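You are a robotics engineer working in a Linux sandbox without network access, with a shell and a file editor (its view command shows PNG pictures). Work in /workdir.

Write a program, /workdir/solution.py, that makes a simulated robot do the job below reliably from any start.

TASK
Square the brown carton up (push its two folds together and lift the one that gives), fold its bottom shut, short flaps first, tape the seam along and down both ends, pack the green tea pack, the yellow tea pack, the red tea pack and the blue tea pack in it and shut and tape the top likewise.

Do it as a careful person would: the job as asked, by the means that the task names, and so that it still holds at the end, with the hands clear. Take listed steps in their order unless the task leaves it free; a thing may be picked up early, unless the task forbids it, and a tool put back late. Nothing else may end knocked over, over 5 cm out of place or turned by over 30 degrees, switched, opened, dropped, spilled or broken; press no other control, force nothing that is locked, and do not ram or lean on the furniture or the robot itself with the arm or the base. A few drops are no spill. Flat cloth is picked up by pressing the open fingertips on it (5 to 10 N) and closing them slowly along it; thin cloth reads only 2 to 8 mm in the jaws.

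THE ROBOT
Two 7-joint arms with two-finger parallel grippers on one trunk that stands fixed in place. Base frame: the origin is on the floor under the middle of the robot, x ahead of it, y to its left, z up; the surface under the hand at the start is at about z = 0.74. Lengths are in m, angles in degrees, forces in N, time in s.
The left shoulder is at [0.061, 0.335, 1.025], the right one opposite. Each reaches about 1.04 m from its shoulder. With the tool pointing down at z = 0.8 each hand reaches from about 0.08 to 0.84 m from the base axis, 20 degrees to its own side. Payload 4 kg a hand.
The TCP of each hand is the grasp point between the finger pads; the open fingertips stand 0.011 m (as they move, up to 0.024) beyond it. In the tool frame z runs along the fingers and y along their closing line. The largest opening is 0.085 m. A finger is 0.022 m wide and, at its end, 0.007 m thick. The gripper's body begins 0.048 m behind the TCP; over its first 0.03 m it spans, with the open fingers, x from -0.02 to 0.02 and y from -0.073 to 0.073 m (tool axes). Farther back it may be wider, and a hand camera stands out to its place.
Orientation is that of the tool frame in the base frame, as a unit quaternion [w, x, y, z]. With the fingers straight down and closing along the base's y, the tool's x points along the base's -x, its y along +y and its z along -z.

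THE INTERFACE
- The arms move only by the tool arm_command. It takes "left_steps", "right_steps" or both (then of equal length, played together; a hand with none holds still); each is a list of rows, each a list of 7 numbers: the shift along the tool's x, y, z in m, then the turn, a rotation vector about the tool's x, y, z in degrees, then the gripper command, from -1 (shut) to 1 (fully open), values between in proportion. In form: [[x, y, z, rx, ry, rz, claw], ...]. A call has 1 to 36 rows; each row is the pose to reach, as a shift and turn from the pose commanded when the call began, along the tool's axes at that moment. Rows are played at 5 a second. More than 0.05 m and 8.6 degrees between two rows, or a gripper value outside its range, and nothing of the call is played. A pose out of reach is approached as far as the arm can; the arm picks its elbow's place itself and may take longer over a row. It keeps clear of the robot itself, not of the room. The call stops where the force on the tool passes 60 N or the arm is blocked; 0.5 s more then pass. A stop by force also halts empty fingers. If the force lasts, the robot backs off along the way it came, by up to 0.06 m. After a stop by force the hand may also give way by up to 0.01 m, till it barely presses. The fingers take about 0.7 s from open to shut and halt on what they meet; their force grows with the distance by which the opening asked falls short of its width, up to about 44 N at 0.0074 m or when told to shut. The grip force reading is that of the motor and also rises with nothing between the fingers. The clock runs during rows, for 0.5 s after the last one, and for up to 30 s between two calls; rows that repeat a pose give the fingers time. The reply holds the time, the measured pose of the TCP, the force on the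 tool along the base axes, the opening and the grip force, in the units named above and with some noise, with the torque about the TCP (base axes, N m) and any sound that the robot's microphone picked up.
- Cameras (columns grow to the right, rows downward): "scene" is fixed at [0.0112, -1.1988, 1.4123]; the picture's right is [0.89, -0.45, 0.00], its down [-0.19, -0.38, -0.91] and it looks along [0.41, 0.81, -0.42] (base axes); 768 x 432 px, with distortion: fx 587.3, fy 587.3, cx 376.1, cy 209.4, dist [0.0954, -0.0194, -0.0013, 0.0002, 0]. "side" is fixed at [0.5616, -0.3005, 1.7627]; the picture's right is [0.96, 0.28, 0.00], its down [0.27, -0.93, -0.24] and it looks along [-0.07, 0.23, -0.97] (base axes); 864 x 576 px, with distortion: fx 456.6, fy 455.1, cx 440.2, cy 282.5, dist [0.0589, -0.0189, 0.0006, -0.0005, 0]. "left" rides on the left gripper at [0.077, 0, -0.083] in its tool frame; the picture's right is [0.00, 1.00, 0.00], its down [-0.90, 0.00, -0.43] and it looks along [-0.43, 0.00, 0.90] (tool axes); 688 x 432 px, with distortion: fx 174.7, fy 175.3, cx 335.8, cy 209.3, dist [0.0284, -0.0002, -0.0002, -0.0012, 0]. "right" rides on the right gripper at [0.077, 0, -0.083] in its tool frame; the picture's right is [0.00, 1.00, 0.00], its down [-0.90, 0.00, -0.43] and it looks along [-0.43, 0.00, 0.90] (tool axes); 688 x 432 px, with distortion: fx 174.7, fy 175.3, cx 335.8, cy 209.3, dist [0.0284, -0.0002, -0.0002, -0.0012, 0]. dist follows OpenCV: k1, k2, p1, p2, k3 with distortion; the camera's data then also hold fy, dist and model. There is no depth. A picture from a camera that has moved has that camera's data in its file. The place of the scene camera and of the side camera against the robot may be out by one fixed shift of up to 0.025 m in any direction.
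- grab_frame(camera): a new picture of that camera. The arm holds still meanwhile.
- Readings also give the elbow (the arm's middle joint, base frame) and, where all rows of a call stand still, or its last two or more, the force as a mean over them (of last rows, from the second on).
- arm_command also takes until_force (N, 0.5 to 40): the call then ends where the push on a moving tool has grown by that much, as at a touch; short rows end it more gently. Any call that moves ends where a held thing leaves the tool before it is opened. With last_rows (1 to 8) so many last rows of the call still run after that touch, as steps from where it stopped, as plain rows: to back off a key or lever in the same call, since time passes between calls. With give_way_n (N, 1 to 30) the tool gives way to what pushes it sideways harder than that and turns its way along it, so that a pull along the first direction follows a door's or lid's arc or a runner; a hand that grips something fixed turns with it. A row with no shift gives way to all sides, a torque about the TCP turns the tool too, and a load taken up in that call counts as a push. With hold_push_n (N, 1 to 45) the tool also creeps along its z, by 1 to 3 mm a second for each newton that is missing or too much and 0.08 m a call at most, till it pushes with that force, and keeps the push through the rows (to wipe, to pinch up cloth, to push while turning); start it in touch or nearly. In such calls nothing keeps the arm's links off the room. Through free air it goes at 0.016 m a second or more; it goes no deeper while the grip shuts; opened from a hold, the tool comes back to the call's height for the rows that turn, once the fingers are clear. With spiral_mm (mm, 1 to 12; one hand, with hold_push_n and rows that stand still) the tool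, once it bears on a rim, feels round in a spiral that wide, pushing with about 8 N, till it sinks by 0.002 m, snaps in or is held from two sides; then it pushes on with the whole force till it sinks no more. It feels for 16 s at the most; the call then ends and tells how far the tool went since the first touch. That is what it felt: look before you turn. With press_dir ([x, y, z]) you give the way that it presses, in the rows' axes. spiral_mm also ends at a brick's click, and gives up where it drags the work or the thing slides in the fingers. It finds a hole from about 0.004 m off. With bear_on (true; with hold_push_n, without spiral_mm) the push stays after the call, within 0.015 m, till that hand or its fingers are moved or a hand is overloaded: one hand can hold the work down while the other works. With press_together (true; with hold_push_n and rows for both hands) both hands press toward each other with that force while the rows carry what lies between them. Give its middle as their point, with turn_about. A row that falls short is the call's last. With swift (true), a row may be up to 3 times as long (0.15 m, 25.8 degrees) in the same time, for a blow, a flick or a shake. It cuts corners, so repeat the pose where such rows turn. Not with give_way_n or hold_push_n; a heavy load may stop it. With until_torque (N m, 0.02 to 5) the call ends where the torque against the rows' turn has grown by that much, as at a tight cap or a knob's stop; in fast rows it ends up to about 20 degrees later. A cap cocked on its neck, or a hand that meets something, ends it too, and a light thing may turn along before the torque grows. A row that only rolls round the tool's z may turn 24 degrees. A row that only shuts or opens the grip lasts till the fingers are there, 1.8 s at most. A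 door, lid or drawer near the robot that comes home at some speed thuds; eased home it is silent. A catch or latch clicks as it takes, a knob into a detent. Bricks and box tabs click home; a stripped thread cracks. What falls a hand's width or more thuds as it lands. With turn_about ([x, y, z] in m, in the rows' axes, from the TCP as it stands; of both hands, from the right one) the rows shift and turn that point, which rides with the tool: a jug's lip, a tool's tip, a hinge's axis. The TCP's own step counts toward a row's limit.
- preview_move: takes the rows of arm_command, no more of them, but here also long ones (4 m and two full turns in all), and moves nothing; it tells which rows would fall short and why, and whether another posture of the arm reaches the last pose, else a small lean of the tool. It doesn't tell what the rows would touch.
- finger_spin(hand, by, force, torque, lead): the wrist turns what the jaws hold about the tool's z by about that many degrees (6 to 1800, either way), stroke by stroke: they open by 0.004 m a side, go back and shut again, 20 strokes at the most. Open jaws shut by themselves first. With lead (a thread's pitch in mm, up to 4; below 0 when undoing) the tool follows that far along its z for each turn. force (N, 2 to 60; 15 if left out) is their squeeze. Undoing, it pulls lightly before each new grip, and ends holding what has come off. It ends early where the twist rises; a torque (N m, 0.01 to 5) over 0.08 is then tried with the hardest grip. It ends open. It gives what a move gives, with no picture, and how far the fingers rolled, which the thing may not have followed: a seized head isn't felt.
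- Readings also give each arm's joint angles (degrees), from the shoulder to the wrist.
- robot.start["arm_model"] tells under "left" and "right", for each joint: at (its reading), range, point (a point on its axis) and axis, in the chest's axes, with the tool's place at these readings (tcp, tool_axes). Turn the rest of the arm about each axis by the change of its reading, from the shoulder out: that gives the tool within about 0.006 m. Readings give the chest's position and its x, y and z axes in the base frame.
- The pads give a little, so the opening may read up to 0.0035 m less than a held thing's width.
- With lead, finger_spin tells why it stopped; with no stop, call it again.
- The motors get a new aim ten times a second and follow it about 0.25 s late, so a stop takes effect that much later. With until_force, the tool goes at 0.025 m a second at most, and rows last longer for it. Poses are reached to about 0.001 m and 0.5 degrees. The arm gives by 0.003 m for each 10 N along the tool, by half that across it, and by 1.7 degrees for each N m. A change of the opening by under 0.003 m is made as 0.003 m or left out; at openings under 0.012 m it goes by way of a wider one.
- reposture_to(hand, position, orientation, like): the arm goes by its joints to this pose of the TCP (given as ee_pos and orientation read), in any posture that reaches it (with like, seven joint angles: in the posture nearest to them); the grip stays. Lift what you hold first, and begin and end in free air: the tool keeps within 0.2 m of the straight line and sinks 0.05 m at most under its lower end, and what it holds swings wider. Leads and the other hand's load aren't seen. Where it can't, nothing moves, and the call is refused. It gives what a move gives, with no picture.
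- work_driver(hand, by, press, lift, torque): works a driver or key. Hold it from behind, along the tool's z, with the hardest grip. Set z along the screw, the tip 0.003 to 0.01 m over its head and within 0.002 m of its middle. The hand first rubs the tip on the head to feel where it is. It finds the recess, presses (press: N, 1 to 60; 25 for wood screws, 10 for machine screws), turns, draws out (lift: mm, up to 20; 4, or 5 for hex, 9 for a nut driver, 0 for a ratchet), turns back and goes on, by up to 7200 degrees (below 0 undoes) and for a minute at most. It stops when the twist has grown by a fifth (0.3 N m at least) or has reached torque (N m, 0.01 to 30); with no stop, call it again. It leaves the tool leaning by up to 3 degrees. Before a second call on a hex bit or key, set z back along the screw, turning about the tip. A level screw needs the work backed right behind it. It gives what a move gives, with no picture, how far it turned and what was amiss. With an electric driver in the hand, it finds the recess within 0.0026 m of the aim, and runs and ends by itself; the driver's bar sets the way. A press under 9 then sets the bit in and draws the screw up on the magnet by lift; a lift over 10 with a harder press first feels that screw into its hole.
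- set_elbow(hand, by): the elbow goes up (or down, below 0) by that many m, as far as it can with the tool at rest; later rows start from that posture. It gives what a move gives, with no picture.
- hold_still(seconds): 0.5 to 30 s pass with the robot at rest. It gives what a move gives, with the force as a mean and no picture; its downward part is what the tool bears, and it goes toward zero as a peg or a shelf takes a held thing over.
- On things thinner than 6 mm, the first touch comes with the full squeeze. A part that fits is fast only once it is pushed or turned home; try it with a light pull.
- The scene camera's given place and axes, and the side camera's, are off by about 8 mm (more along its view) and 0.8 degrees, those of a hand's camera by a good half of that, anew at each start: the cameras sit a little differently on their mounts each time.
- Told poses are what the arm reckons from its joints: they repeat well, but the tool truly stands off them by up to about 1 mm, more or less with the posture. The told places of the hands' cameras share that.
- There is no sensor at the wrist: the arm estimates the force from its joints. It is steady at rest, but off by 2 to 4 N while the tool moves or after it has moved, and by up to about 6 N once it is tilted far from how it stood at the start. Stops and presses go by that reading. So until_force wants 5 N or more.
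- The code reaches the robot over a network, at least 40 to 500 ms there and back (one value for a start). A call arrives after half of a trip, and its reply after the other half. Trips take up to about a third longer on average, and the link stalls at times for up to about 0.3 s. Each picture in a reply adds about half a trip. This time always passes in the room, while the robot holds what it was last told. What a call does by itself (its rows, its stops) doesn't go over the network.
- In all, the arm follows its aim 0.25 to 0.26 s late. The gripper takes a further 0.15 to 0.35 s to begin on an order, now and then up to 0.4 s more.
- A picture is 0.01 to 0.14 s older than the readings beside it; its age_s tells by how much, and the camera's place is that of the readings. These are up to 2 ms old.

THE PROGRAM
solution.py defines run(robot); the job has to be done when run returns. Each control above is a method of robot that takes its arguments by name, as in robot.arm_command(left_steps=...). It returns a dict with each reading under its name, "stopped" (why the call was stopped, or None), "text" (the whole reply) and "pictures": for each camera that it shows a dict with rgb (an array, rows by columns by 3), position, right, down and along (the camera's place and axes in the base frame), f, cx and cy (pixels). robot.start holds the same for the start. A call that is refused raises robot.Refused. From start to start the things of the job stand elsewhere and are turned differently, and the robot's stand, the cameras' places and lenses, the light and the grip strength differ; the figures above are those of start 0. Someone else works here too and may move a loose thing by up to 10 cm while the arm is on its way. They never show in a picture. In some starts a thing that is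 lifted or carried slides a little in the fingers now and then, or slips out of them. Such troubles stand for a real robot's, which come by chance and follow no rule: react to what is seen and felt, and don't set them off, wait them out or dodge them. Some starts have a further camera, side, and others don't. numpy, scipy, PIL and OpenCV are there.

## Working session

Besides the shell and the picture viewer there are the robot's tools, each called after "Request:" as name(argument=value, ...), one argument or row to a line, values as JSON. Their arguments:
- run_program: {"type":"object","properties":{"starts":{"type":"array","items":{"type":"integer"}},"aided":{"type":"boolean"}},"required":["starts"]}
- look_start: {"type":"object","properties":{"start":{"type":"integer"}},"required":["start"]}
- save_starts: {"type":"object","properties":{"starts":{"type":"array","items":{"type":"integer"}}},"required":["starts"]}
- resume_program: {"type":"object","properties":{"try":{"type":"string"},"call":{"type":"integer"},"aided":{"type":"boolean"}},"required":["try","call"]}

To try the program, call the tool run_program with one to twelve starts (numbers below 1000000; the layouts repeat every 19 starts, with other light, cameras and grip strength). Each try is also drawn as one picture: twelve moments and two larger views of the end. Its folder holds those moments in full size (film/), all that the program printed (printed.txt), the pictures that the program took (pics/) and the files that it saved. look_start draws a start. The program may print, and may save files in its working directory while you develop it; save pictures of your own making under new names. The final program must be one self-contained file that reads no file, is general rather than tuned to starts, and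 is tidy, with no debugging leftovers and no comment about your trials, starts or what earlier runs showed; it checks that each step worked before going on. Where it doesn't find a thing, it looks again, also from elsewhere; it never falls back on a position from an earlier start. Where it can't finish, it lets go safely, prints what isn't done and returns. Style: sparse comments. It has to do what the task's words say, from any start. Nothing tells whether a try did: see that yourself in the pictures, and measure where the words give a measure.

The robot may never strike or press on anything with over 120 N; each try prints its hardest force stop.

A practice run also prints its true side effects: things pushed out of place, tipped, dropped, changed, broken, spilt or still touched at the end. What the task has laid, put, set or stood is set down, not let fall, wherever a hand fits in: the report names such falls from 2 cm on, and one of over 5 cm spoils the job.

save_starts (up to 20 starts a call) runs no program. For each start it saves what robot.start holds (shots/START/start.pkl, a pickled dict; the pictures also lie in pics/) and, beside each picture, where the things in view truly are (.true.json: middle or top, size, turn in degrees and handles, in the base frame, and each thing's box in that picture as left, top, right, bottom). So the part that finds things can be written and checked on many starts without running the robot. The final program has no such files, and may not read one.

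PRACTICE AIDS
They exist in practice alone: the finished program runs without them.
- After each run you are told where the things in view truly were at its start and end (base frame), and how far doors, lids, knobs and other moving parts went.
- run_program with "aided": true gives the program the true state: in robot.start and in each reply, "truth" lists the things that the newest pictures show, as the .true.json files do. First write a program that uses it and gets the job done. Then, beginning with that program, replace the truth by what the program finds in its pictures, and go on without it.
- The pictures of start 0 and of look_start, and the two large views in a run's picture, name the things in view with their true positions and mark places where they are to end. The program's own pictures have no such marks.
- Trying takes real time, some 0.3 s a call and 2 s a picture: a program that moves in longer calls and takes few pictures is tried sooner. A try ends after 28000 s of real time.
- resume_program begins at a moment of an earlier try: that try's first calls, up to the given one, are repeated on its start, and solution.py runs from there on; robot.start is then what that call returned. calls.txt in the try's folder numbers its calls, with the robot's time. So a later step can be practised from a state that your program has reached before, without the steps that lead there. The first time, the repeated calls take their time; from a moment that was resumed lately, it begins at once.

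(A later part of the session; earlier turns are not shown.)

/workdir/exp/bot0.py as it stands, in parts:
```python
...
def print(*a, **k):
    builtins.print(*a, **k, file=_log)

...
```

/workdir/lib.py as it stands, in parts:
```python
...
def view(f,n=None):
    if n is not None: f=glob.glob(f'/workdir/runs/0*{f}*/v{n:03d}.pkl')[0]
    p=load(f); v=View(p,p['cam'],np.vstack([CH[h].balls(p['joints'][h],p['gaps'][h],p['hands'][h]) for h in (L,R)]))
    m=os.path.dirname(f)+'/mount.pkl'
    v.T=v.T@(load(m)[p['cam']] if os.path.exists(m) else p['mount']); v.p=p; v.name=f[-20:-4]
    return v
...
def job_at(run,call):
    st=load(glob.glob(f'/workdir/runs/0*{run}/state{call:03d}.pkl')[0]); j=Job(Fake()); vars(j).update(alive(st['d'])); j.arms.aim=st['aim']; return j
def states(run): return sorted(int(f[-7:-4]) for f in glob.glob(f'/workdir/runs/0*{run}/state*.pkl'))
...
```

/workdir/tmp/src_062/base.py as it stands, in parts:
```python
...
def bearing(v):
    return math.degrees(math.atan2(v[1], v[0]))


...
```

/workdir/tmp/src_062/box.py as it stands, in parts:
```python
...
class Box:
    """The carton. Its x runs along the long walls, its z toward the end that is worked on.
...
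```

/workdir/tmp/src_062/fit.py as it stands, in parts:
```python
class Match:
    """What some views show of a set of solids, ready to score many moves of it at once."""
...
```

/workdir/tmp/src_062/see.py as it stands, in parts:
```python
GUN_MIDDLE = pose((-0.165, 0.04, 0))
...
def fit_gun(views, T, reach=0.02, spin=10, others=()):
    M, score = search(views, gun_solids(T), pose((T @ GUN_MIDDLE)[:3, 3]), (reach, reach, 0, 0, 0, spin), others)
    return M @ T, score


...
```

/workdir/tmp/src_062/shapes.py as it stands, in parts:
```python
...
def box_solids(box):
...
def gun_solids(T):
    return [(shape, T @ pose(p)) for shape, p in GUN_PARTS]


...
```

Request:
run_program(
  starts=[100,101,102,103,104,105,106],
)

```text
start 100: the program ran to its end; ended at 869 s after 460 calls; force stops 0; side effects: none; picture: runs/065_start100/film.png
truly, at the start (base frame, m): brown carton middle [0.502, -0.097, 0.742], turned -72.0 degrees; tea pack middle [0.699, 0.226, 0.78], turned 80.0 degrees; brown carton inside top [0.459, -0.111, 0.814], turned -72.0 degrees; tea pack middle [0.715, 0.12, 0.78], turned -53.0 degrees; tea pack middle [0.537, 0.082, 0.78], turned -58.0 degrees; tea pack middle [0.628, 0.119, 0.78], turned -90.0 degrees; brown carton left bottom flap middle [0.414, -0.094, 0.748], turned to 0.0 degrees (shut 90.0, open 0.0); brown carton front bottom flap middle [0.42, -0.124, 0.742], turned to -0.0 degrees (shut 90.0, open 0.0); brown carton left wall middle [0.492, -0.068, 0.748], turned to 2.0 degrees (shut 90.0, open 0.0); brown carton back bottom flap middle [0.464, -0.257, 0.751], turned to 0.0 degrees (shut 90.0, open 0.0); brown carton back wall middle [0.546, -0.229, 0.751], turned to 178.0 degrees (shut 90.0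, open 0.0); brown carton left top flap middle [0.571, -0.042, 0.748], turned to 0.0 degrees (shut 90.0, open 0.0); brown carton front top flap middle [0.584, -0.069, 0.742], turned to -0.0 degrees (shut 90.0, open 0.0); brown carton right bottom flap middle [0.477, -0.284, 0.744], turned to -0.0 degrees (shut 90.0, open 0.0); brown carton right wall middle [0.555, -0.258, 0.744], turned to 2.0 degrees (shut 90.0, open 0.0); brown carton back top flap middle [0.628, -0.202, 0.751], turned to 0.0 degrees (shut 90.0, open 0.0)
truly, at the end (base frame, m): brown carton middle [0.525, -0.268, 0.792], turned -162.0 degrees; tea pack middle [0.562, -0.214, 0.787], turned 18.0 degrees; tea pack middle [0.467, -0.244, 0.787], turned -163.0 degrees; tea pack middle [0.541, -0.153, 0.787], turned -163.0 degrees; tea pack middle [0.446, -0.182, 0.787], turned 18.0 degrees; brown carton left top flap middle [0.565, -0.179, 0.839], turned to 90.0 degrees (shut 90.0, open 0.0); brown carton right top flap middle [0.44, -0.221, 0.839], turned to 90.0 degrees (shut 90.0, open 0.0); brown carton back top flap middle [0.491, -0.166, 0.843], turned to 90.3 degrees (shut 90.0, open 0.0); brown carton front top flap middle [0.514, -0.234, 0.843], turned to 90.3 degrees (shut 90.0, open 0.0); brown carton left wall middle [0.599, -0.168, 0.792], turned to 89.9 degrees (shut 90.0, open 0.0); brown carton right wall middle [0.406, -0.232, 0.792], turned to 89.9 degrees (shut 90.0, open 0.0); brown carton back wall middle [0.48, -0.132, 0.792], turned to 90.1 degrees (shut 90.0, open 0.0); brown carton left bottom flap middle [0.565, -0.179, 0.745], turned to 89.7 degrees (shut 90.0, open 0.0); brown carton back bottom flap middle [0.491, -0.166, 0.742], turned to 90.0 degrees (shut 90.0,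 open 0.0); brown carton front bottom flap middle [0.514, -0.234, 0.742], turned to 90.0 degrees (shut 90.0, open 0.0); red tape gun middle [0.597, -0.4, 0.769], turned -1.0 degrees
truly, parts that move: brown carton left bottom flap turns from 90 (shut) to 0 (open) degrees: 0 at the start, 0 to 90 on the way, 89.7 at the end; brown carton front bottom flap turns from 90 (shut) to 0 (open) degrees: -0 at the start, -0.4 to 90.3 on the way, 90 at the end; brown carton left wall turns from 90 (shut) to 0 (open) degrees: 2 at the start, 2 to 135 on the way, 89.9 at the end; brown carton back bottom flap turns from 90 (shut) to 0 (open) degrees: 0 at the start, 0 to 90.3 on the way, 90 at the end; brown carton back wall turns from 90 (shut) to 0 (open) degrees: 178 at the start, 45 to 178 on the way, 90.1 at the end; brown carton left top flap turns from 90 (shut) to 0 (open) degrees: 0 at the start, -4.7 to 90 on the way, 90 at the end; brown carton front top flap turns from 90 (shut) to 0 (open) degrees: -0 at the start, -1.7 to 90.3 on the way, 90.3 at the end; brown carton right bottom flap turns from 90 (shut) to 0 (open) degrees: -0 at the start, -0 to 90 on the way, 89.7 at the end
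stow: the yellow tea pack is not where it was

start 101: the program ran to its end; ended at 840 s after 420 calls; force stops 0; side effects: none; picture: runs/065_start101/film.png
truly, at the start (base frame, m): brown carton middle [0.386, -0.087, 0.742], turned -63.0 degrees; tea pack middle [0.391, 0.116, 0.78], turned -120.0 degrees; brown carton inside top [0.346, -0.108, 0.813], turned -63.0 degrees; tea pack middle [0.511, 0.087, 0.78], turned 50.0 degrees; tea pack middle [0.291, 0.179, 0.78], turned -124.0 degrees; tea pack middle [0.543, 0.206, 0.78], turned -74.0 degrees; brown carton back top flap middle [0.527, -0.172, 0.751], turned to 0.0 degrees (shut 90.0, open 0.0); brown carton right top flap middle [0.537, -0.2, 0.744], turned to -0.0 degrees (shut 90.0, open 0.0); brown carton back wall middle [0.45, -0.211, 0.751], turned to 178.0 degrees (shut 90.0, open 0.0); brown carton right wall middle [0.464, -0.238, 0.744], turned to 2.0 degrees (shut 90.0, open 0.0); brown carton front top flap middle [0.463, -0.047, 0.742], turned to 0.0 degrees (shut 90.0, open 0.0); brown carton left top flap middle [0.445, -0.022, 0.748], turned to 0.0 degrees (shut 90.0, open 0.0); brown carton back bottom flap middle [0.374, -0.251, 0.751], turned to 0.0 degrees (shut 90.0, open 0.0); brown carton right bottom flap middle [0.391, -0.276, 0.744], turned to -0.0 degrees (shut 90.0, open 0.0); brown carton left wall middle [0.372, -0.06, 0.748], turned to 2.0 degrees (shut 90.0, open 0.0); carton leaflet middle [0.786, -0.131, 0.873], turned -92.0 degrees
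truly, at the end (base frame, m): brown carton middle [0.455, -0.262, 0.792], turned -150.0 degrees; tea pack middle [0.481, -0.202, 0.787], turned -151.0 degrees; brown carton inside top [0.419, -0.2, 0.748], turned -150.0 degrees; tea pack middle [0.393, -0.251, 0.787], turned 29.0 degrees; tea pack middle [0.448, -0.145, 0.787], turned 29.0 degrees; tea pack middle [0.363, -0.194, 0.787], turned -150.0 degrees; brown carton left top flap middle [0.476, -0.167, 0.839], turned to 90.0 degrees (shut 90.0, open 0.0); brown carton right top flap middle [0.361, -0.233, 0.839], turned to 90.0 degrees (shut 90.0, open 0.0); brown carton back top flap middle [0.401, -0.168, 0.843], turned to 90.3 degrees (shut 90.0, open 0.0); brown carton front top flap middle [0.437, -0.231, 0.843], turned to 90.3 degrees (shut 90.0, open 0.0); brown carton left wall middle [0.507, -0.149, 0.792], turned to 89.9 degrees (shut 90.0, open 0.0); brown carton right wall middle [0.33, -0.25, 0.792], turned to 89.9 degrees (shut 90.0, open 0.0); brown carton back wall middle [0.383, -0.137, 0.792], turned to 90.1 degrees (shut 90.0, open 0.0); brown carton left bottom flap middle [0.476, -0.167, 0.745], turned to 89.7 degrees (shut 90.0, open 0.0); brown carton back bottom flap middle [0.401, -0.168, 0.742], turned to 90.0 degrees (shut 90.0, open 0.0); brown carton front bottom flap middle [0.437, -0.231, 0.742], turned to 90.0 degrees (shut 90.0, open 0.0)
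truly, parts that move: brown carton back top flap turns from 90 (shut) to 0 (open) degrees: 0 at the start, -0.4 to 90.4 on the way, 90.3 at the end; brown carton right top flap turns from 90 (shut) to 0 (open) degrees: -0 at the start, -3.4 to 90.9 on the way, 90 at the end; brown carton back wall turns from 90 (shut) to 0 (open) degrees: 178 at the start, 45 to 178 on the way, 90.1 at the end; brown carton right wall turns from 90 (shut) to 0 (open) degrees: 2 at the start, 2 to 135 on the way, 89.9 at the end; brown carton front top flap turns from 90 (shut) to 0 (open) degrees: 0 at the start, -0.8 to 90.3 on the way, 90.3 at the end; brown carton left top flap turns from 90 (shut) to 0 (open) degrees: 0 at the start, -5.2 to 90 on the way, 90 at the end; brown carton back bottom flap turns from 90 (shut) to 0 (open) degrees: 0 at the start, 0 to 90.3 on the way, 90 at the end; brown carton right bottom flap turns from 90 (shut) to 0 (open) degrees: -0 at the start, -0 to 90 on the way, 89.7 at the end
stow: the blue tea pack slipped out of the fingers

start 102: the program ran to its end; ended at 956 s after 401 calls; force stops 0; side effects: none; picture: runs/065_start102/film.png
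truly, at the start (base frame, m): brown carton middle [0.39, -0.14, 0.742], turned -86.0 degrees; tea pack middle [0.436, 0.027, 0.78], turned 42.0 degrees; brown carton inside top [0.346, -0.143, 0.813], turned -86.0 degrees; tea pack middle [0.563, 0.136, 0.78], turned 78.0 degrees; tea pack middle [0.562, 0.031, 0.78], turned -90.0 degrees; tea pack middle [0.331, 0.082, 0.78], turned 162.0 degrees; brown carton back top flap middle [0.487, -0.272, 0.751], turned to 0.0 degrees (shut 90.0, open 0.0); brown carton right top flap middle [0.486, -0.303, 0.744], turned to -0.0 degrees (shut 90.0, open 0.0); brown carton back wall middle [0.401, -0.279, 0.751], turned to 178.0 degrees (shut 90.0, open 0.0); brown carton right wall middle [0.404, -0.309, 0.744], turned to 2.0 degrees (shut 90.0, open 0.0); brown carton front top flap middle [0.477, -0.133, 0.742], turned to 0.0 degrees (shut 90.0, open 0.0); brown carton left top flap middle [0.47, -0.103, 0.748], turned to 0.0 degrees (shut 90.0, open 0.0); brown carton back bottom flap middle [0.315, -0.286, 0.751], turned to 0.0 degrees (shut 90.0, open 0.0); brown carton left wall middle [0.388, -0.11, 0.748], turned to 2.0 degrees (shut 90.0, open 0.0); brown carton right bottom flap middle [0.322, -0.315, 0.744], turned to -0.0 degrees (shut 90.0, open 0.0); carton leaflet middle [0.734, -0.183, 0.873], turned -86.0 degrees
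truly, at the end (base frame, m): brown carton middle [0.455, -0.262, 0.792], turned -150.0 degrees; tea pack middle [0.481, -0.201, 0.787], turned 29.0 degrees; brown carton inside top [0.42, -0.2, 0.748], turned -150.0 degrees; tea pack middle [0.39, -0.245, 0.787], turned 29.0 degrees; tea pack middle [0.449, -0.143, 0.787], turned 29.0 degrees; tea pack middle [0.361, -0.191, 0.787], turned 30.0 degrees; brown carton left top flap middle [0.477, -0.167, 0.839], turned to 90.0 degrees (shut 90.0, open 0.0); brown carton right top flap middle [0.362, -0.232, 0.839], turned to 90.0 degrees (shut 90.0, open 0.0); brown carton back top flap middle [0.402, -0.168, 0.843], turned to 90.3 degrees (shut 90.0, open 0.0); brown carton front top flap middle [0.438, -0.231, 0.843], turned to 90.3 degrees (shut 90.0, open 0.0); brown carton left wall middle [0.509, -0.149, 0.792], turned to 89.9 degrees (shut 90.0, open 0.0); brown carton right wall middle [0.331, -0.25, 0.792], turned to 89.9 degrees (shut 90.0, open 0.0); brown carton back wall middle [0.385, -0.137, 0.792], turned to 90.1 degrees (shut 90.0, open 0.0); brown carton left bottom flap middle [0.477, -0.167, 0.745], turned to 89.7 degrees (shut 90.0, open 0.0); brown carton back bottom flap middle [0.402, -0.168, 0.742], turned to 90.0 degrees (shut 90.0, open 0.0); brown carton front bottom flap middle [0.438, -0.231, 0.742], turned to 90.0 degrees (shut 90.0, open 0.0)
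truly, parts that move: brown carton back top flap turns from 90 (shut) to 0 (open) degrees: 0 at the start, -1.2 to 90.3 on the way, 90.3 at the end; brown carton right top flap turns from 90 (shut) to 0 (open) degrees: -0 at the start, -2.4 to 90 on the way, 90 at the end; brown carton back wall turns from 90 (shut) to 0 (open) degrees: 178 at the start, 45 to 178 on the way, 90.1 at the end; brown carton right wall turns from 90 (shut) to 0 (open) degrees: 2 at the start, 2 to 135 on the way, 89.9 at the end; brown carton front top flap turns from 90 (shut) to 0 (open) degrees: 0 at the start, -1.1 to 90.3 on the way, 90.3 at the end; brown carton left top flap turns from 90 (shut) to 0 (open) degrees: 0 at the start, -3.9 to 90 on the way, 90 at the end; brown carton back bottom flap turns from 90 (shut) to 0 (open) degrees: 0 at the start, 0 to 90.4 on the way, 90 at the end; brown carton left wall turns from 90 (shut) to 0 (open) degrees: 2 at the start, 2 to 135 on the way, 89.9 at the end

start 103: the program ran to its end; ended at 1022 s after 458 calls; force stops 0; side effects: none; picture: runs/065_start103/film.png
truly, at the start (base frame, m): brown carton middle [0.47, -0.116, 0.742], turned -56.0 degrees; tea pack middle [0.364, 0.209, 0.78], turned -108.0 degrees; brown carton inside top [0.433, -0.141, 0.813], turned -56.0 degrees; tea pack middle [0.483, 0.196, 0.78], turned -98.0 degrees; tea pack middle [0.405, 0.079, 0.78], turned 103.0 degrees; tea pack middle [0.581, 0.118, 0.78], turned 6.0 degrees; brown carton back wall middle [0.549, -0.232, 0.751], turned to 178.0 degrees (shut 90.0, open 0.0); brown carton back bottom flap middle [0.478, -0.28, 0.751], turned to 0.0 degrees (shut 90.0, open 0.0); brown carton right wall middle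 [0.566, -0.257, 0.744], turned to 2.0 degrees (shut 90.0, open 0.0); brown carton right bottom flap middle [0.498, -0.303, 0.744], turned to -0.0 degrees (shut 90.0, open 0.0); brown carton back top flap middle [0.62, -0.183, 0.751], turned to 0.0 degrees (shut 90.0, open 0.0); brown carton front bottom flap middle [0.399, -0.165, 0.742], turned to 0.0 degrees (shut 90.0, open 0.0); brown carton left wall middle [0.453, -0.091, 0.748], turned to 2.0 degrees (shut 90.0, open 0.0); brown carton left bottom flap middle [0.385, -0.138, 0.748], turned to 0.0 degrees (shut 90.0, open 0.0); brown carton right top flap middle [0.634, -0.21, 0.744], turned to -0.0 degrees (shut 90.0, open 0.0); brown carton front top flap middle [0.541, -0.067, 0.742], turned to 0.0 degrees (shut 90.0, open 0.0)
truly, at the end (base frame, m): brown carton middle [0.481, -0.264, 0.792], turned -154.0 degrees; tea pack middle [0.512, -0.206, 0.787], turned -154.0 degrees; brown carton inside top [0.45, -0.2, 0.748], turned -154.0 degrees; tea pack middle [0.42, -0.249, 0.787], turned -156.0 degrees; tea pack middle [0.483, -0.148, 0.787], turned -155.0 degrees; tea pack middle [0.393, -0.192, 0.787], turned -155.0 degrees; brown carton left top flap middle [0.51, -0.171, 0.839], turned to 90.0 degrees (shut 90.0, open 0.0); brown carton right top flap middle [0.39, -0.228, 0.839], turned to 90.0 degrees (shut 90.0, open 0.0); brown carton back top flap middle [0.434, -0.167, 0.843], turned to 90.3 degrees (shut 90.0, open 0.0); brown carton front top flap middle [0.466, -0.232, 0.843], turned to 90.3 degrees (shut 90.0, open 0.0); brown carton right wall middle [0.358, -0.244, 0.792], turned to 89.9 degrees (shut 90.0, open 0.0); brown carton left wall middle [0.542, -0.156, 0.792], turned to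 89.9 degrees (shut 90.0, open 0.0); brown carton back wall middle [0.419, -0.135, 0.792], turned to 90.1 degrees (shut 90.0, open 0.0); brown carton left bottom flap middle [0.51, -0.171, 0.745], turned to 89.7 degrees (shut 90.0, open 0.0); brown carton back bottom flap middle [0.434, -0.167, 0.742], turned to 90.0 degrees (shut 90.0, open 0.0); brown carton front bottom flap middle [0.466, -0.232, 0.742], turned to 90.0 degrees (shut 90.0, open 0.0)
truly, parts that move: brown carton back wall turns from 90 (shut) to 0 (open) degrees: 178 at the start, 45 to 178 on the way, 90.1 at the end; brown carton back bottom flap turns from 90 (shut) to 0 (open) degrees: 0 at the start, 0 to 90.3 on the way, 90 at the end; brown carton right wall turns from 90 (shut) to 0 (open) degrees: 2 at the start, 2 to 135 on the way, 89.9 at the end; brown carton right bottom flap turns from 90 (shut) to 0 (open) degrees: -0 at the start, -0 to 90 on the way, 89.7 at the end; brown carton back top flap turns from 90 (shut) to 0 (open) degrees: 0 at the start, -0.3 to 90.3 on the way, 90.3 at the end; brown carton front bottom flap turns from 90 (shut) to 0 (open) degrees: 0 at the start, -0.2 to 90.4 on the way, 90 at the end; brown carton left wall turns from 90 (shut) to 0 (open) degrees: 2 at the start, 2 to 135 on the way, 89.9 at the end; brown carton left bottom flap turns from 90 (shut) to 0 (open) degrees: 0 at the start, 0 to 90 on the way, 89.7 at the end
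tape: the tape gun slid in the fingers
stow: the fingers missed the yellow tea pack

start 104: the program ran to its end; ended at 797 s after 416 calls; force stops 0; side effects: none; picture: runs/065_start104/film.png
truly, at the start (base frame, m): brown carton middle [0.556, -0.137, 0.742], turned -115.0 degrees; tea pack middle [0.663, 0.195, 0.78], turned 174.0 degrees; brown carton inside top [0.515, -0.118, 0.813], turned -115.0 degrees; tea pack middle [0.409, 0.168, 0.78], turned 3.0 degrees; tea pack middle [0.558, 0.078, 0.78], turned -179.0 degrees; tea pack middle [0.56, 0.161, 0.78], turned -159.0 degrees; brown carton back bottom flap middle [0.419, -0.228, 0.751], turned to 0.0 degrees (shut 90.0, open 0.0); brown carton back wall middle [0.498, -0.264, 0.751], turned to 178.0 degrees (shut 90.0, open 0.0); brown carton front bottom flap middle [0.477, -0.101, 0.742], turned to 0.0 degrees (shut 90.0, open 0.0); brown carton left bottom flap middle [0.493, -0.075, 0.748], turned to 0.0 degrees (shut 90.0, open 0.0); brown carton left wall middle [0.568, -0.109, 0.748], turned to 2.0 degrees (shut 90.0, open 0.0); brown carton back top flap middle [0.576, -0.3, 0.751], turned to 0.0 degrees (shut 90.0, open 0.0); brown carton front top flap middle [0.634, -0.172, 0.742], turned to 0.0 degrees (shut 90.0, open 0.0); brown carton left top flap middle [0.643, -0.143, 0.748], turned to 0.0 degrees (shut 90.0, open 0.0)
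truly, at the end (base frame, m): brown carton middle [0.522, -0.267, 0.792], turned -162.0 degrees; tea pack middle [0.559, -0.213, 0.787], turned -162.0 degrees; brown carton inside top [0.499, -0.199, 0.748], turned -162.0 degrees; tea pack middle [0.462, -0.241, 0.787], turned 17.0 degrees; tea pack middle [0.538, -0.149, 0.787], turned 19.0 degrees; tea pack middle [0.443, -0.181, 0.787], turned 18.0 degrees; brown carton left top flap middle [0.562, -0.178, 0.839], turned to 90.0 degrees (shut 90.0, open 0.0); brown carton right top flap middle [0.436, -0.219, 0.839], turned to 90.0 degrees (shut 90.0, open 0.0); brown carton back top flap middle [0.488, -0.164, 0.843], turned to 90.3 degrees (shut 90.0, open 0.0); brown carton front top flap middle [0.511, -0.233, 0.843], turned to 90.3 degrees (shut 90.0, open 0.0); brown carton left wall middle [0.596, -0.167, 0.792], turned to 89.9 degrees (shut 90.0, open 0.0); brown carton right wall middle [0.402, -0.23, 0.792], turned to 89.9 degrees (shut 90.0, open 0.0); brown carton back wall middle [0.477, -0.13, 0.792], turned to 90.1 degrees (shut 90.0, open 0.0); brown carton left bottom flap middle [0.562, -0.178, 0.745], turned to 89.7 degrees (shut 90.0, open 0.0); brown carton back bottom flap middle [0.488, -0.164, 0.742], turned to 90.0 degrees (shut 90.0, open 0.0); brown carton front bottom flap middle [0.511, -0.233, 0.742], turned to 90.0 degrees (shut 90.0, open 0.0)
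truly, parts that move: brown carton back bottom flap turns from 90 (shut) to 0 (open) degrees: 0 at the start, 0 to 90.3 on the way, 90 at the end; brown carton back wall turns from 90 (shut) to 0 (open) degrees: 178 at the start, 45 to 178 on the way, 90.1 at the end; brown carton front bottom flap turns from 90 (shut) to 0 (open) degrees: 0 at the start, -0.4 to 90.3 on the way, 90 at the end; brown carton left bottom flap turns from 90 (shut) to 0 (open) degrees: 0 at the start, 0 to 90 on the way, 89.7 at the end; brown carton left wall turns from 90 (shut) to 0 (open) degrees: 2 at the start, 2 to 135 on the way, 89.9 at the end; brown carton back top flap turns from 90 (shut) to 0 (open) degrees: 0 at the start, -0.3 to 90.3 on the way, 90.3 at the end; brown carton front top flap turns from 90 (shut) to 0 (open) degrees: 0 at the start, -0.8 to 90.3 on the way, 90.3 at the end; brown carton left top flap turns from 90 (shut) to 0 (open) degrees: 0 at the start, -3.1 to 90 on the way, 90 at the end
stow: the green tea pack is not where it was

start 105: the program ran to its end; ended at 817 s after 388 calls; force stops 0; side effects: none; picture: runs/065_start105/film.png
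truly, at the start (base frame, m): brown carton middle [0.399, -0.103, 0.742], turned -87.0 degrees; tea pack middle [0.385, 0.061, 0.78], turned 150.0 degrees; brown carton inside top [0.354, -0.105, 0.814], turned -87.0 degrees; tea pack middle [0.325, 0.159, 0.78], turned 108.0 degrees; tea pack middle [0.577, 0.078, 0.78], turned -155.0 degrees; tea pack middle [0.488, 0.126, 0.78], turned -97.0 degrees; brown carton back top flap middle [0.491, -0.239, 0.751], turned to 0.0 degrees (shut 90.0, open 0.0); brown carton right top flap middle [0.489, -0.269, 0.744], turned to -0.0 degrees (shut 90.0, open 0.0); brown carton back wall middle [0.405, -0.243, 0.751], turned to 178.0 degrees (shut 90.0, open 0.0); brown carton right wall middle [0.407, -0.273, 0.744], turned to 2.0 degrees (shut 90.0, open 0.0); brown carton front top flap middle [0.485, -0.099, 0.742], turned to -0.0 degrees (shut 90.0, open 0.0); brown carton left top flap middle [0.479, -0.069, 0.748], turned to 0.0 degrees (shut 90.0, open 0.0); brown carton back bottom flap middle [0.319, -0.247, 0.751], turned to 0.0 degrees (shut 90.0, open 0.0); brown carton left wall middle [0.397, -0.073, 0.748], turned to 2.0 degrees (shut 90.0, open 0.0); brown carton right bottom flap middle [0.324, -0.277, 0.744], turned to -0.0 degrees (shut 90.0, open 0.0); brown carton front bottom flap middle [0.312, -0.107, 0.742], turned to -0.0 degrees (shut 90.0, open 0.0)
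truly, at the end (base frame, m): brown carton middle [0.455, -0.262, 0.792], turned -150.0 degrees; tea pack middle [0.479, -0.202, 0.787], turned -151.0 degrees; brown carton inside top [0.419, -0.2, 0.748], turned -150.0 degrees; tea pack middle [0.391, -0.251, 0.787], turned 28.0 degrees; tea pack middle [0.448, -0.147, 0.787], turned 29.0 degrees; tea pack middle [0.358, -0.194, 0.787], turned 28.0 degrees; brown carton left top flap middle [0.476, -0.167, 0.839], turned to 90.0 degrees (shut 90.0, open 0.0); brown carton right top flap middle [0.361, -0.232, 0.839], turned to 90.0 degrees (shut 90.0, open 0.0); brown carton back top flap middle [0.401, -0.168, 0.843], turned to 90.3 degrees (shut 90.0, open 0.0); brown carton front top flap middle [0.437, -0.231, 0.843], turned to 90.3 degrees (shut 90.0, open 0.0); brown carton right wall middle [0.33, -0.25, 0.792], turned to 89.9 degrees (shut 90.0, open 0.0); brown carton left wall middle [0.507, -0.149, 0.792], turned to 89.9 degrees (shut 90.0, open 0.0); brown carton back wall middle [0.383, -0.137, 0.792], turned to 90.1 degrees (shut 90.0, open 0.0); brown carton left bottom flap middle [0.476, -0.167, 0.745], turned to 89.7 degrees (shut 90.0, open 0.0); brown carton back bottom flap middle [0.401, -0.168, 0.742], turned to 90.0 degrees (shut 90.0, open 0.0); brown carton front bottom flap middle [0.437, -0.231, 0.742], turned to 90.0 degrees (shut 90.0, open 0.0)
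truly, parts that move: brown carton back top flap turns from 90 (shut) to 0 (open) degrees: 0 at the start, -0.4 to 90.4 on the way, 90.3 at the end; brown carton right top flap turns from 90 (shut) to 0 (open) degrees: -0 at the start, -6.5 to 90 on the way, 90 at the end; brown carton back wall turns from 90 (shut) to 0 (open) degrees: 178 at the start, 45 to 178 on the way, 90.1 at the end; brown carton right wall turns from 90 (shut) to 0 (open) degrees: 2 at the start, 2 to 135 on the way, 89.9 at the end; brown carton front top flap turns from 90 (shut) to 0 (open) degrees: -0 at the start, -0.7 to 90.3 on the way, 90.3 at the end; brown carton left top flap turns from 90 (shut) to 0 (open) degrees: 0 at the start, -4.3 to 90 on the way, 90 at the end; brown carton back bottom flap turns from 90 (shut) to 0 (open) degrees: 0 at the start, 0 to 90.3 on the way, 90 at the end; brown carton left wall turns from 90 (shut) to 0 (open) degrees: 2 at the start, 2 to 135 on the way, 89.9 at the end
stow: the red tea pack is not where it was

start 106: the program ran to its end; ended at 657 s after 363 calls; force stops 0; side effects: none; picture: runs/065_start106/film.png
truly, at the start (base frame, m): brown carton middle [0.481, -0.152, 0.742], turned -85.0 degrees; tea pack middle [0.387, 0.043, 0.78], turned -85.0 degrees; brown carton inside top [0.437, -0.156, 0.813], turned -85.0 degrees; tea pack middle [0.508, 0.137, 0.78], turned -33.0 degrees; tea pack middle [0.502, 0.027, 0.78], turned 35.0 degrees; tea pack middle [0.377, 0.143, 0.78], turned 168.0 degrees; brown carton back bottom flap middle [0.407, -0.299, 0.751], turned to 0.0 degrees (shut 90.0, open 0.0); brown carton front bottom flap middle [0.395, -0.159, 0.742], turned to 0.0 degrees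 (shut 90.0, open 0.0); brown carton left bottom flap middle [0.396, -0.129, 0.748], turned to 0.0 degrees (shut 90.0, open 0.0); brown carton back wall middle [0.493, -0.291, 0.751], turned to 178.0 degrees (shut 90.0, open 0.0); brown carton right bottom flap middle [0.414, -0.328, 0.744], turned to -0.0 degrees (shut 90.0, open 0.0); brown carton left wall middle [0.479, -0.122, 0.748], turned to 2.0 degrees (shut 90.0, open 0.0); brown carton right wall middle [0.496, -0.322, 0.744], turned to 2.0 degrees (shut 90.0, open 0.0); brown carton back top flap middle [0.579, -0.284, 0.751], turned to 0.0 degrees (shut 90.0, open 0.0); brown carton left top flap middle [0.561, -0.115, 0.748], turned to 0.0 degrees (shut 90.0, open 0.0); brown carton front top flap middle [0.567, -0.145, 0.742], turned to 0.0 degrees (shut 90.0, open 0.0)
truly, at the end (base frame, m): brown carton middle [0.454, -0.262, 0.792], turned -151.0 degrees; tea pack middle [0.479, -0.203, 0.787], turned -151.0 degrees; brown carton inside top [0.419, -0.2, 0.748], turned -151.0 degrees; tea pack middle [0.388, -0.247, 0.787], turned 28.0 degrees; tea pack middle [0.448, -0.142, 0.787], turned -151.0 degrees; tea pack middle [0.361, -0.192, 0.787], turned 30.0 degrees; brown carton left top flap middle [0.476, -0.167, 0.839], turned to 90.0 degrees (shut 90.0, open 0.0); brown carton right top flap middle [0.361, -0.232, 0.839], turned to 90.0 degrees (shut 90.0, open 0.0); brown carton back top flap middle [0.401, -0.168, 0.843], turned to 90.3 degrees (shut 90.0, open 0.0); brown carton front top flap middle [0.436, -0.231, 0.843], turned to 90.3 degrees (shut 90.0, open 0.0); brown carton right wall middle [0.33, -0.249, 0.792], turned to 89.9 degrees (shut 90.0, open 0.0); brown carton left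 wall middle [0.508, -0.15, 0.792], turned to 89.9 degrees (shut 90.0, open 0.0); brown carton back wall middle [0.384, -0.137, 0.792], turned to 90.1 degrees (shut 90.0, open 0.0); brown carton left bottom flap middle [0.476, -0.167, 0.745], turned to 89.7 degrees (shut 90.0, open 0.0); brown carton back bottom flap middle [0.401, -0.168, 0.742], turned to 90.0 degrees (shut 90.0, open 0.0); brown carton front bottom flap middle [0.436, -0.231, 0.742], turned to 90.0 degrees (shut 90.0, open 0.0)
truly, parts that move: brown carton back bottom flap turns from 90 (shut) to 0 (open) degrees: 0 at the start, 0 to 90.3 on the way, 90 at the end; brown carton front bottom flap turns from 90 (shut) to 0 (open) degrees: 0 at the start, 0 to 90.3 on the way, 90 at the end; brown carton left bottom flap turns from 90 (shut) to 0 (open) degrees: 0 at the start, 0 to 90 on the way, 89.7 at the end; brown carton back wall turns from 90 (shut) to 0 (open) degrees: 178 at the start, 45 to 178 on the way, 90.1 at the end; brown carton right bottom flap turns from 90 (shut) to 0 (open) degrees: -0 at the start, -0 to 90 on the way, 89.7 at the end; brown carton left wall turns from 90 (shut) to 0 (open) degrees: 2 at the start, 2 to 135 on the way, 89.9 at the end; brown carton right wall turns from 90 (shut) to 0 (open) degrees: 2 at the start, 2 to 135 on the way, 89.9 at the end; brown carton back top flap turns from 90 (shut) to 0 (open) degrees: 0 at the start, -0.9 to 90.4 on the way, 90.3 at the end
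```

```bash
cd /workdir; ./sm 65 | cut -c1-420
```

```text
runs/065_start100 surv clea lay_ open squa roll fold leng tape cros roll roll stow stow stow stow stow stow stow stow stow fold leng tape | repost 10 cpu 86
   min score box 0.23 pack 0.38 gun 0.47 heldgun 0.40 heldpack 0.44 stowed 0.27 sweep 0.26 ################ ################
   19 ~ room 0.37 end 0.29 foot 0.82 packs 0.042 gun [ 0.572 -0.408] -1 g 0.70,0.23 y 0.71,0.12 r 0.54,0.08 b 0.63,0.12
   245 !! stow the yellow tea pack is not where it was
   263 ~ FOUND yellow [0.733 0.217 0.78 ] [0. 0. 1.]  
   460 END []
runs/065_start101 surv lay_ open squa roll fold leng tape cros roll roll stow stow stow stow stow stow stow fold leng tape | repost 12 cpu 90
   min score box 0.24 pack 0.33 gun 0.42 heldgun 0.40 heldpack 0.48 stowed 0.31 sweep 0.30 ################ ################
   19 ~ room 0.27 end 0.29 foot 0.70 packs 0.047 gun [ 0.472 -0.518] 25 g 0.39,0.12 y 0.51,0.09 r 0.29,0.18 b 0.54,0.21
   143 ~ held gun True 0.49 [-3.5  0.6 -2.2] [ -0.1 -10.3   0.8]
   259 259 [506] bring:15 L:e10,16,-1 F0,0,-1 g63.2 >heard: thud >stopped in row 13 (left hand): the held thing left the tool; the commanded pose is now the measured one
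   260 !! stow the blue tea pack slipped out of the fingers
   280 ~ FOUND blue [0.374 0.01  0.775] [1. 0. 0.]  
   405 ~ held gun True 0.40 [-8.8  0.2 -3. ] [ -0.1 -12.4   1.2]
   420 END []
runs/065_start102 surv clea open squa roll fold leng tape cros roll roll stow stow stow stow stow fold leng tape | repost 11 cpu 80
   min score box 0.25 pack 0.40 gun 0.49 heldgun 0.46 heldpack 0.40 stowed 0.23 sweep 0.30 ################ ################
   17 ~ room 0.22 end 0.24 foot 0.64 packs -0.014 gun [ 0.43  -0.522] 9 g 0.44,0.03 y 0.57,0.13 r 0.56,0.03 b 0.33,0.08
   198 ~ MOVED aim right 2.9mm 0.2 then 3.1mm 0.4
   304 ~ MOVED gun [ 0.4303 -0.5217] [ 0.425  -0.5432]
   401 END []
runs/065_start103 surv lay_ open squa roll fold leng tape tape cros roll roll stow stow stow stow stow stow stow stow fold leng tape | repost 8 cpu 91
   min score box 0.23 pack 0.35 gun 0.46 heldgun 0.42 heldpack 0.53 stowed 0.30 sweep 0.32 ################ ################
   17 ~ room 0.32 end 0.29 foot 0.72 packs 0.039 gun [ 0.612 -0.487] -1 g 0.37,0.21 y 0.48,0.20 r 0.41,0.08 b 0.58,0.12
   105 ~ held gun True 0.50 [-3.8  1.  18.4] [-0.  -2.2  1. ]
   110 ~ held gun True 0.47 [-4.   1.4 18.3] [-0.  -2.1  1.1]
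   113 ~ held gun True 0.49 [-4.4  1.7 18.1] [-0.  -2.2  1. ]
   119 !! tape the tape gun slid in the fingers
   227 ~ held pack green 0.59 [ 0.6  0.2 13.9] [-0.4  0.  -0. ]
   267 !! stow the fingers missed the yellow tea pack
   279 ~ FOUND yellow [ 0.601 -0.057  0.78 ] [0. 0. 1.]  
   443 ~ held gun True 0.45 [-3.9  1.  -3.5] [ -0.1 -10.2   1.4]
   458 END []
runs/065_start104 surv lay_ open squa roll fold leng tape cros roll roll stow stow stow stow stow stow stow stow fold leng tape | repost 5 cpu 77
   min score box 0.23 pack 0.38 gun 0.50 heldgun 0.43 heldpack 0.52 stowed 0.33 sweep 0.25 ################ ################
   19 ~ room 0.37 end 0.29 foot 0.81 packs 0.038 gun [ 0.665 -0.495] -1 g 0.66,0.19 y 0.41,0.17 r 0.56,0.08 b 0.56,0.16
   207 !! stow the green tea pack is not where it was
   221 ~ FOUND green [ 0.483 -0.048  0.78 ] [0. 0. 1.]  
   416 END []
runs/065_start105 surv lay_ open squa roll fold leng tape cros roll roll stow stow stow stow stow stow fold leng tape | repost 8 cpu 76
   min score box 0.23 pack 0.38 gun 0.47 heldgun 0.43 heldpack 0.47 stowed 0.30 sweep 0.33 ################ ################
   17 ~ room 0.27 end 0.24 foot 0.70 packs 0.021 gun [ 0.513 -0.545] 16 g 0.39,0.06 y 0.33,0.16 r 0.58,0.08 b 0.49,0.13
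   143 ~ held gun True 0.43 [-2.4  0.9 -1.3] [ -0.1 -11.5   1.6]
   209 ~ MOVED aim right 2.1mm 0.6 then 1.2mm 0.4
   219 ~ MOVED aim right 2.7mm 0.5 then 2.7mm 0.5
   231 ~ MOVED aim right 3.0mm 0.5 then 2.1mm 0.2
   233 !! stow the red tea pack is not where it was
   247 ~ FOUND red [0.594 0.018 0.78 ] [0. 0. 1.]  
   373 ~ held gun True 0.47 [-5.6  1.2 -2. ] [ -0.1 -11.1   0.9]
   388 END []
runs/065_start106 surv lay_ open squa roll fold leng tape cros roll roll stow stow stow stow fold leng tape | repost 6 cpu 69
   min score box 0.25 pack 0.36 gun 0.45 heldgun 0.44 heldpack 0.46 stowed 0.29 sweep 0.30 ################ ################
   17 ~ room 0.27 end 0.24 foot 0.70 packs -0.014 gun [ 0.467 -0.544] 23 g 0.39,0.04 y 0.51,0.14 r 0.50,0.03 b 0.38,0.14
   237 ~ MOVED aim right 2.5mm 0.3 then 2.7mm 0.3
   363 END []
```

```bash
cd /workdir && ./lg 65_start103 255 268 150; grep -n "~ gun\|MOVED gun" runs/065_start102/log.txt; ./lg 65_start102 140 153 130
```

```text
255 set_down:6 L:F-1,-1,-2 g81.9
256 bring:19 L:F-1,0,-1 g81.9
== 14 stow call 256 cpu 65
257 park:2 L:F2,0,0 g81.9
258 park:2 reposture_to L:F0,1,-1 g81.9 [  19   50  -67   38 -131 -108   33]->[-73  20 -59  83  17  85  14]
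259 park:2 L:F-1,1,-1 g81.9
260 carrying:9 R:F-1,1,0 g85.3
261 descend:3 R:F-1,0,0 g85.3
~ pack yellow 0.58 
264 descend:3 R:F-1,0,0 g85.3
265 descend:3 R:F0,0,0 g85.3
266 carrying:14 R:F0,0,1 g67.3 s0
267 carrying:16 R:F0,0,1 g63.2 s0
!! stow the fingers missed the yellow tea pack
268 let_go:4 L:F-1,0,-2 g85.3 s0 R:F0,0,1 g83.3 s0
96:~ gun 0.49 
278:~ MOVED gun [ 0.4303 -0.5217] [ 0.425  -0.5432]
314:~ gun 0.49 
140 tape:32 L:e4,-1,14 F4,3,24 g77.6
~ held gun True 0.48 [1.7 1.4 0.9] [0.  2.4 0.9]
143 tape:34 R:F3,-1,-5 g22.1
144 tape:34 R:F1,-1,-4 g22.1
145 tape:34 R:e-4,-1,0 F-9,-6,-2 g24.0 >heard: rip
146 tape:34 R:e-5,-1,-1 F-8,-6,-3 g24.8 >heard: rip
147 tape:35 R:F0,-1,-4 g22.1 >heard: snap
148 tape:41 L:e-1,-1,-45 F1,0,-2 g74.9 >stop3l left-tool
149 tape:41 L:F0,-2,-3 g74.9 R:F1,0,-4 g22.1
~ held gun True 0.51 [1.5 4.5 2.5] [ 0.1  2.6 -0.6]
152 lay_gun:9 R:F3,0,-3 g22.1
~ held gun True 0.46 [2.8 2.  2.3] [0.  2.9 1.1]
```

View /workdir/runs/065_start101/film.png

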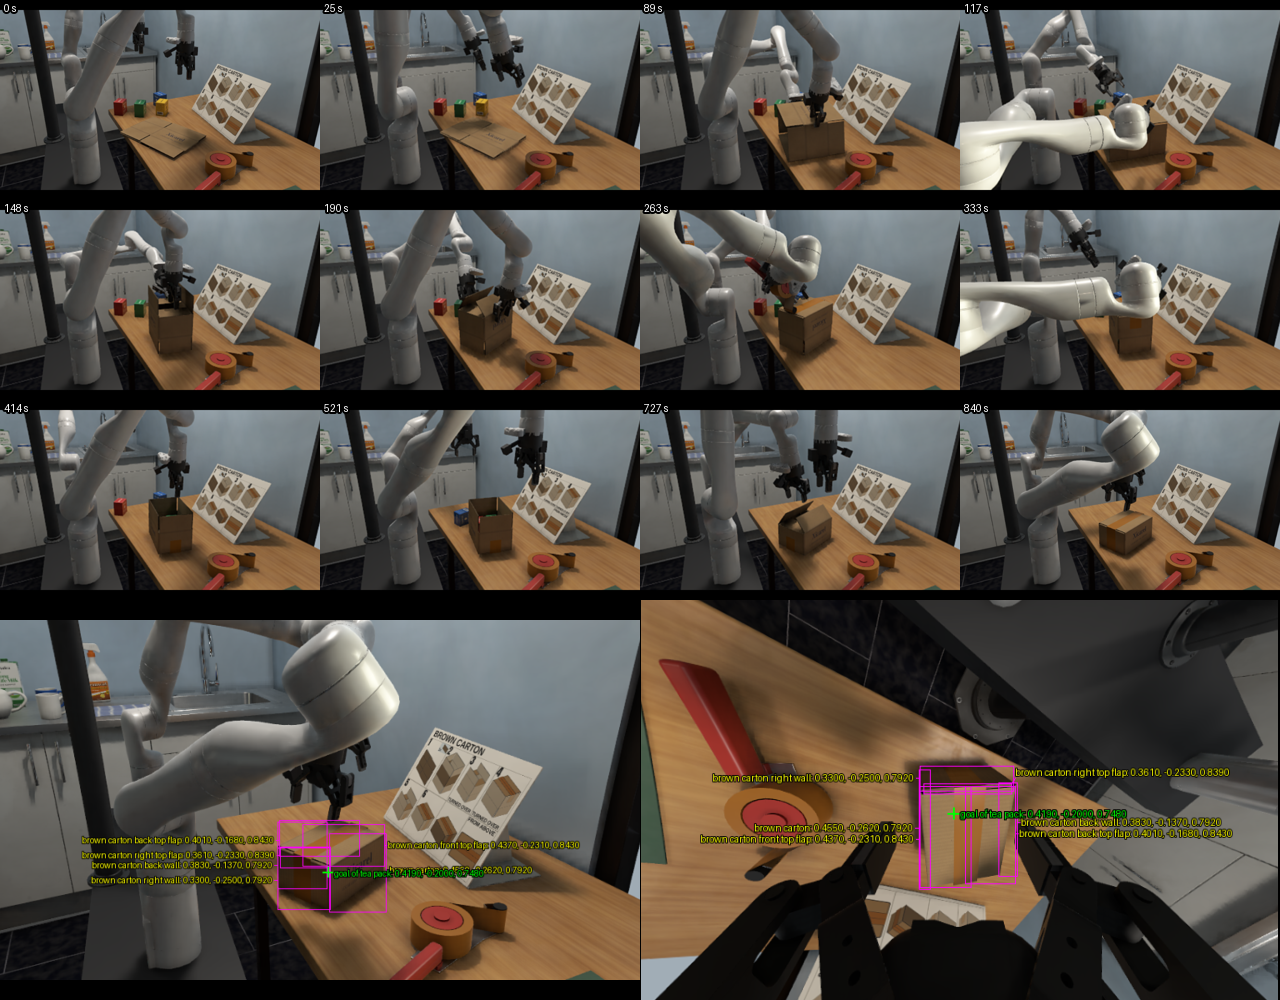

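```bash
cd /workdir && cat > /tmp/p.py <<'E'
from lib import *
j=job_at('65_start102',states('65_start102')[2]); g0=j.room.gun
print((g0@GUN_MIDDLE)[:2,3],bearing(g0[:,0]))
for f in sorted(glob.glob('runs/065_start102/v*.pkl')):
    v=view(f)
    if v.p['cam'] not in (L,R) or int(f[-7:-4])<20: continue
    if Match([v],gun_solids(g0),[]).count<60: continue
    g,s=fit_gun([v],g0,0.04,12,box_solids(Box(**v.p['guess'])))
    if s>.3: print(f[-8:-4],v.p['step'],'%.2f'%s,(g@GUN_MIDDLE)[:2,3].round(3),round(bearing(g[:,0]),1))
E
./py /tmp/p.py
```

```text
[ 0.4303 -0.5217] 8.754778603283487
v042 2 open_up 0.50 [ 0.432 -0.522] 8.9
v052 3 square_up 0.49 [ 0.43  -0.522] 8.6
v075 5 fold 0.45 [ 0.43  -0.522] 8.8
v093 6 turn_lengthwise 0.47 [ 0.433 -0.524] 8.4
v094 6 turn_lengthwise 0.51 [ 0.429 -0.521] 8.7
v103 7 tape 0.48 [ 0.431 -0.522] 8.4
v104 7 tape 0.54 [ 0.43  -0.522] 8.9
v112 7 tape 0.49 [ 0.431 -0.522] 8.8
v162 7 tape 0.44 [ 0.432 -0.523] 8.3
v163 7 tape 0.49 [ 0.43 -0.52] 8.2
v167 8 turn_crosswise 0.47 [ 0.431 -0.524] 7.8
v179 9 roll 0.40 [ 0.434 -0.522] 7.3
v189 10 roll 0.36 [ 0.434 -0.52 ] 7.5
v210 11 stow 0.48 [ 0.425 -0.542] 7.3
v217 11 stow 0.43 [ 0.425 -0.542] 7.3
v252 13 stow 0.51 [ 0.426 -0.542] 7.2
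v259 13 stow 0.51 [ 0.425 -0.543] 7.3
v274 14 stow 0.49 [ 0.424 -0.543] 7.4
v281 14 stow 0.45 [ 0.424 -0.543] 7.4
v294 15 stow 0.49 [ 0.424 -0.544] 7.3
v301 15 stow 0.53 [ 0.424 -0.543] 7.3
v306 16 fold 0.32 [ 0.429 -0.546] 7.1
v307 16 fold 0.45 [ 0.425 -0.543] 7.4
v325 17 turn_lengthwise 0.52 [ 0.429 -0.544] 7.0
v326 17 turn_lengthwise 0.47 [ 0.424 -0.543] 7.3
v337 18 tape 0.43 [ 0.427 -0.546] 7.7
v338 18 tape 0.52 [ 0.425 -0.543] 7.6
v346 18 tape 0.49 [ 0.427 -0.544] 7.6
v396 18 tape 0.37 [ 0.433 -0.525] 9.9
v397 18 tape 0.44 [ 0.431 -0.52 ] 9.0
```

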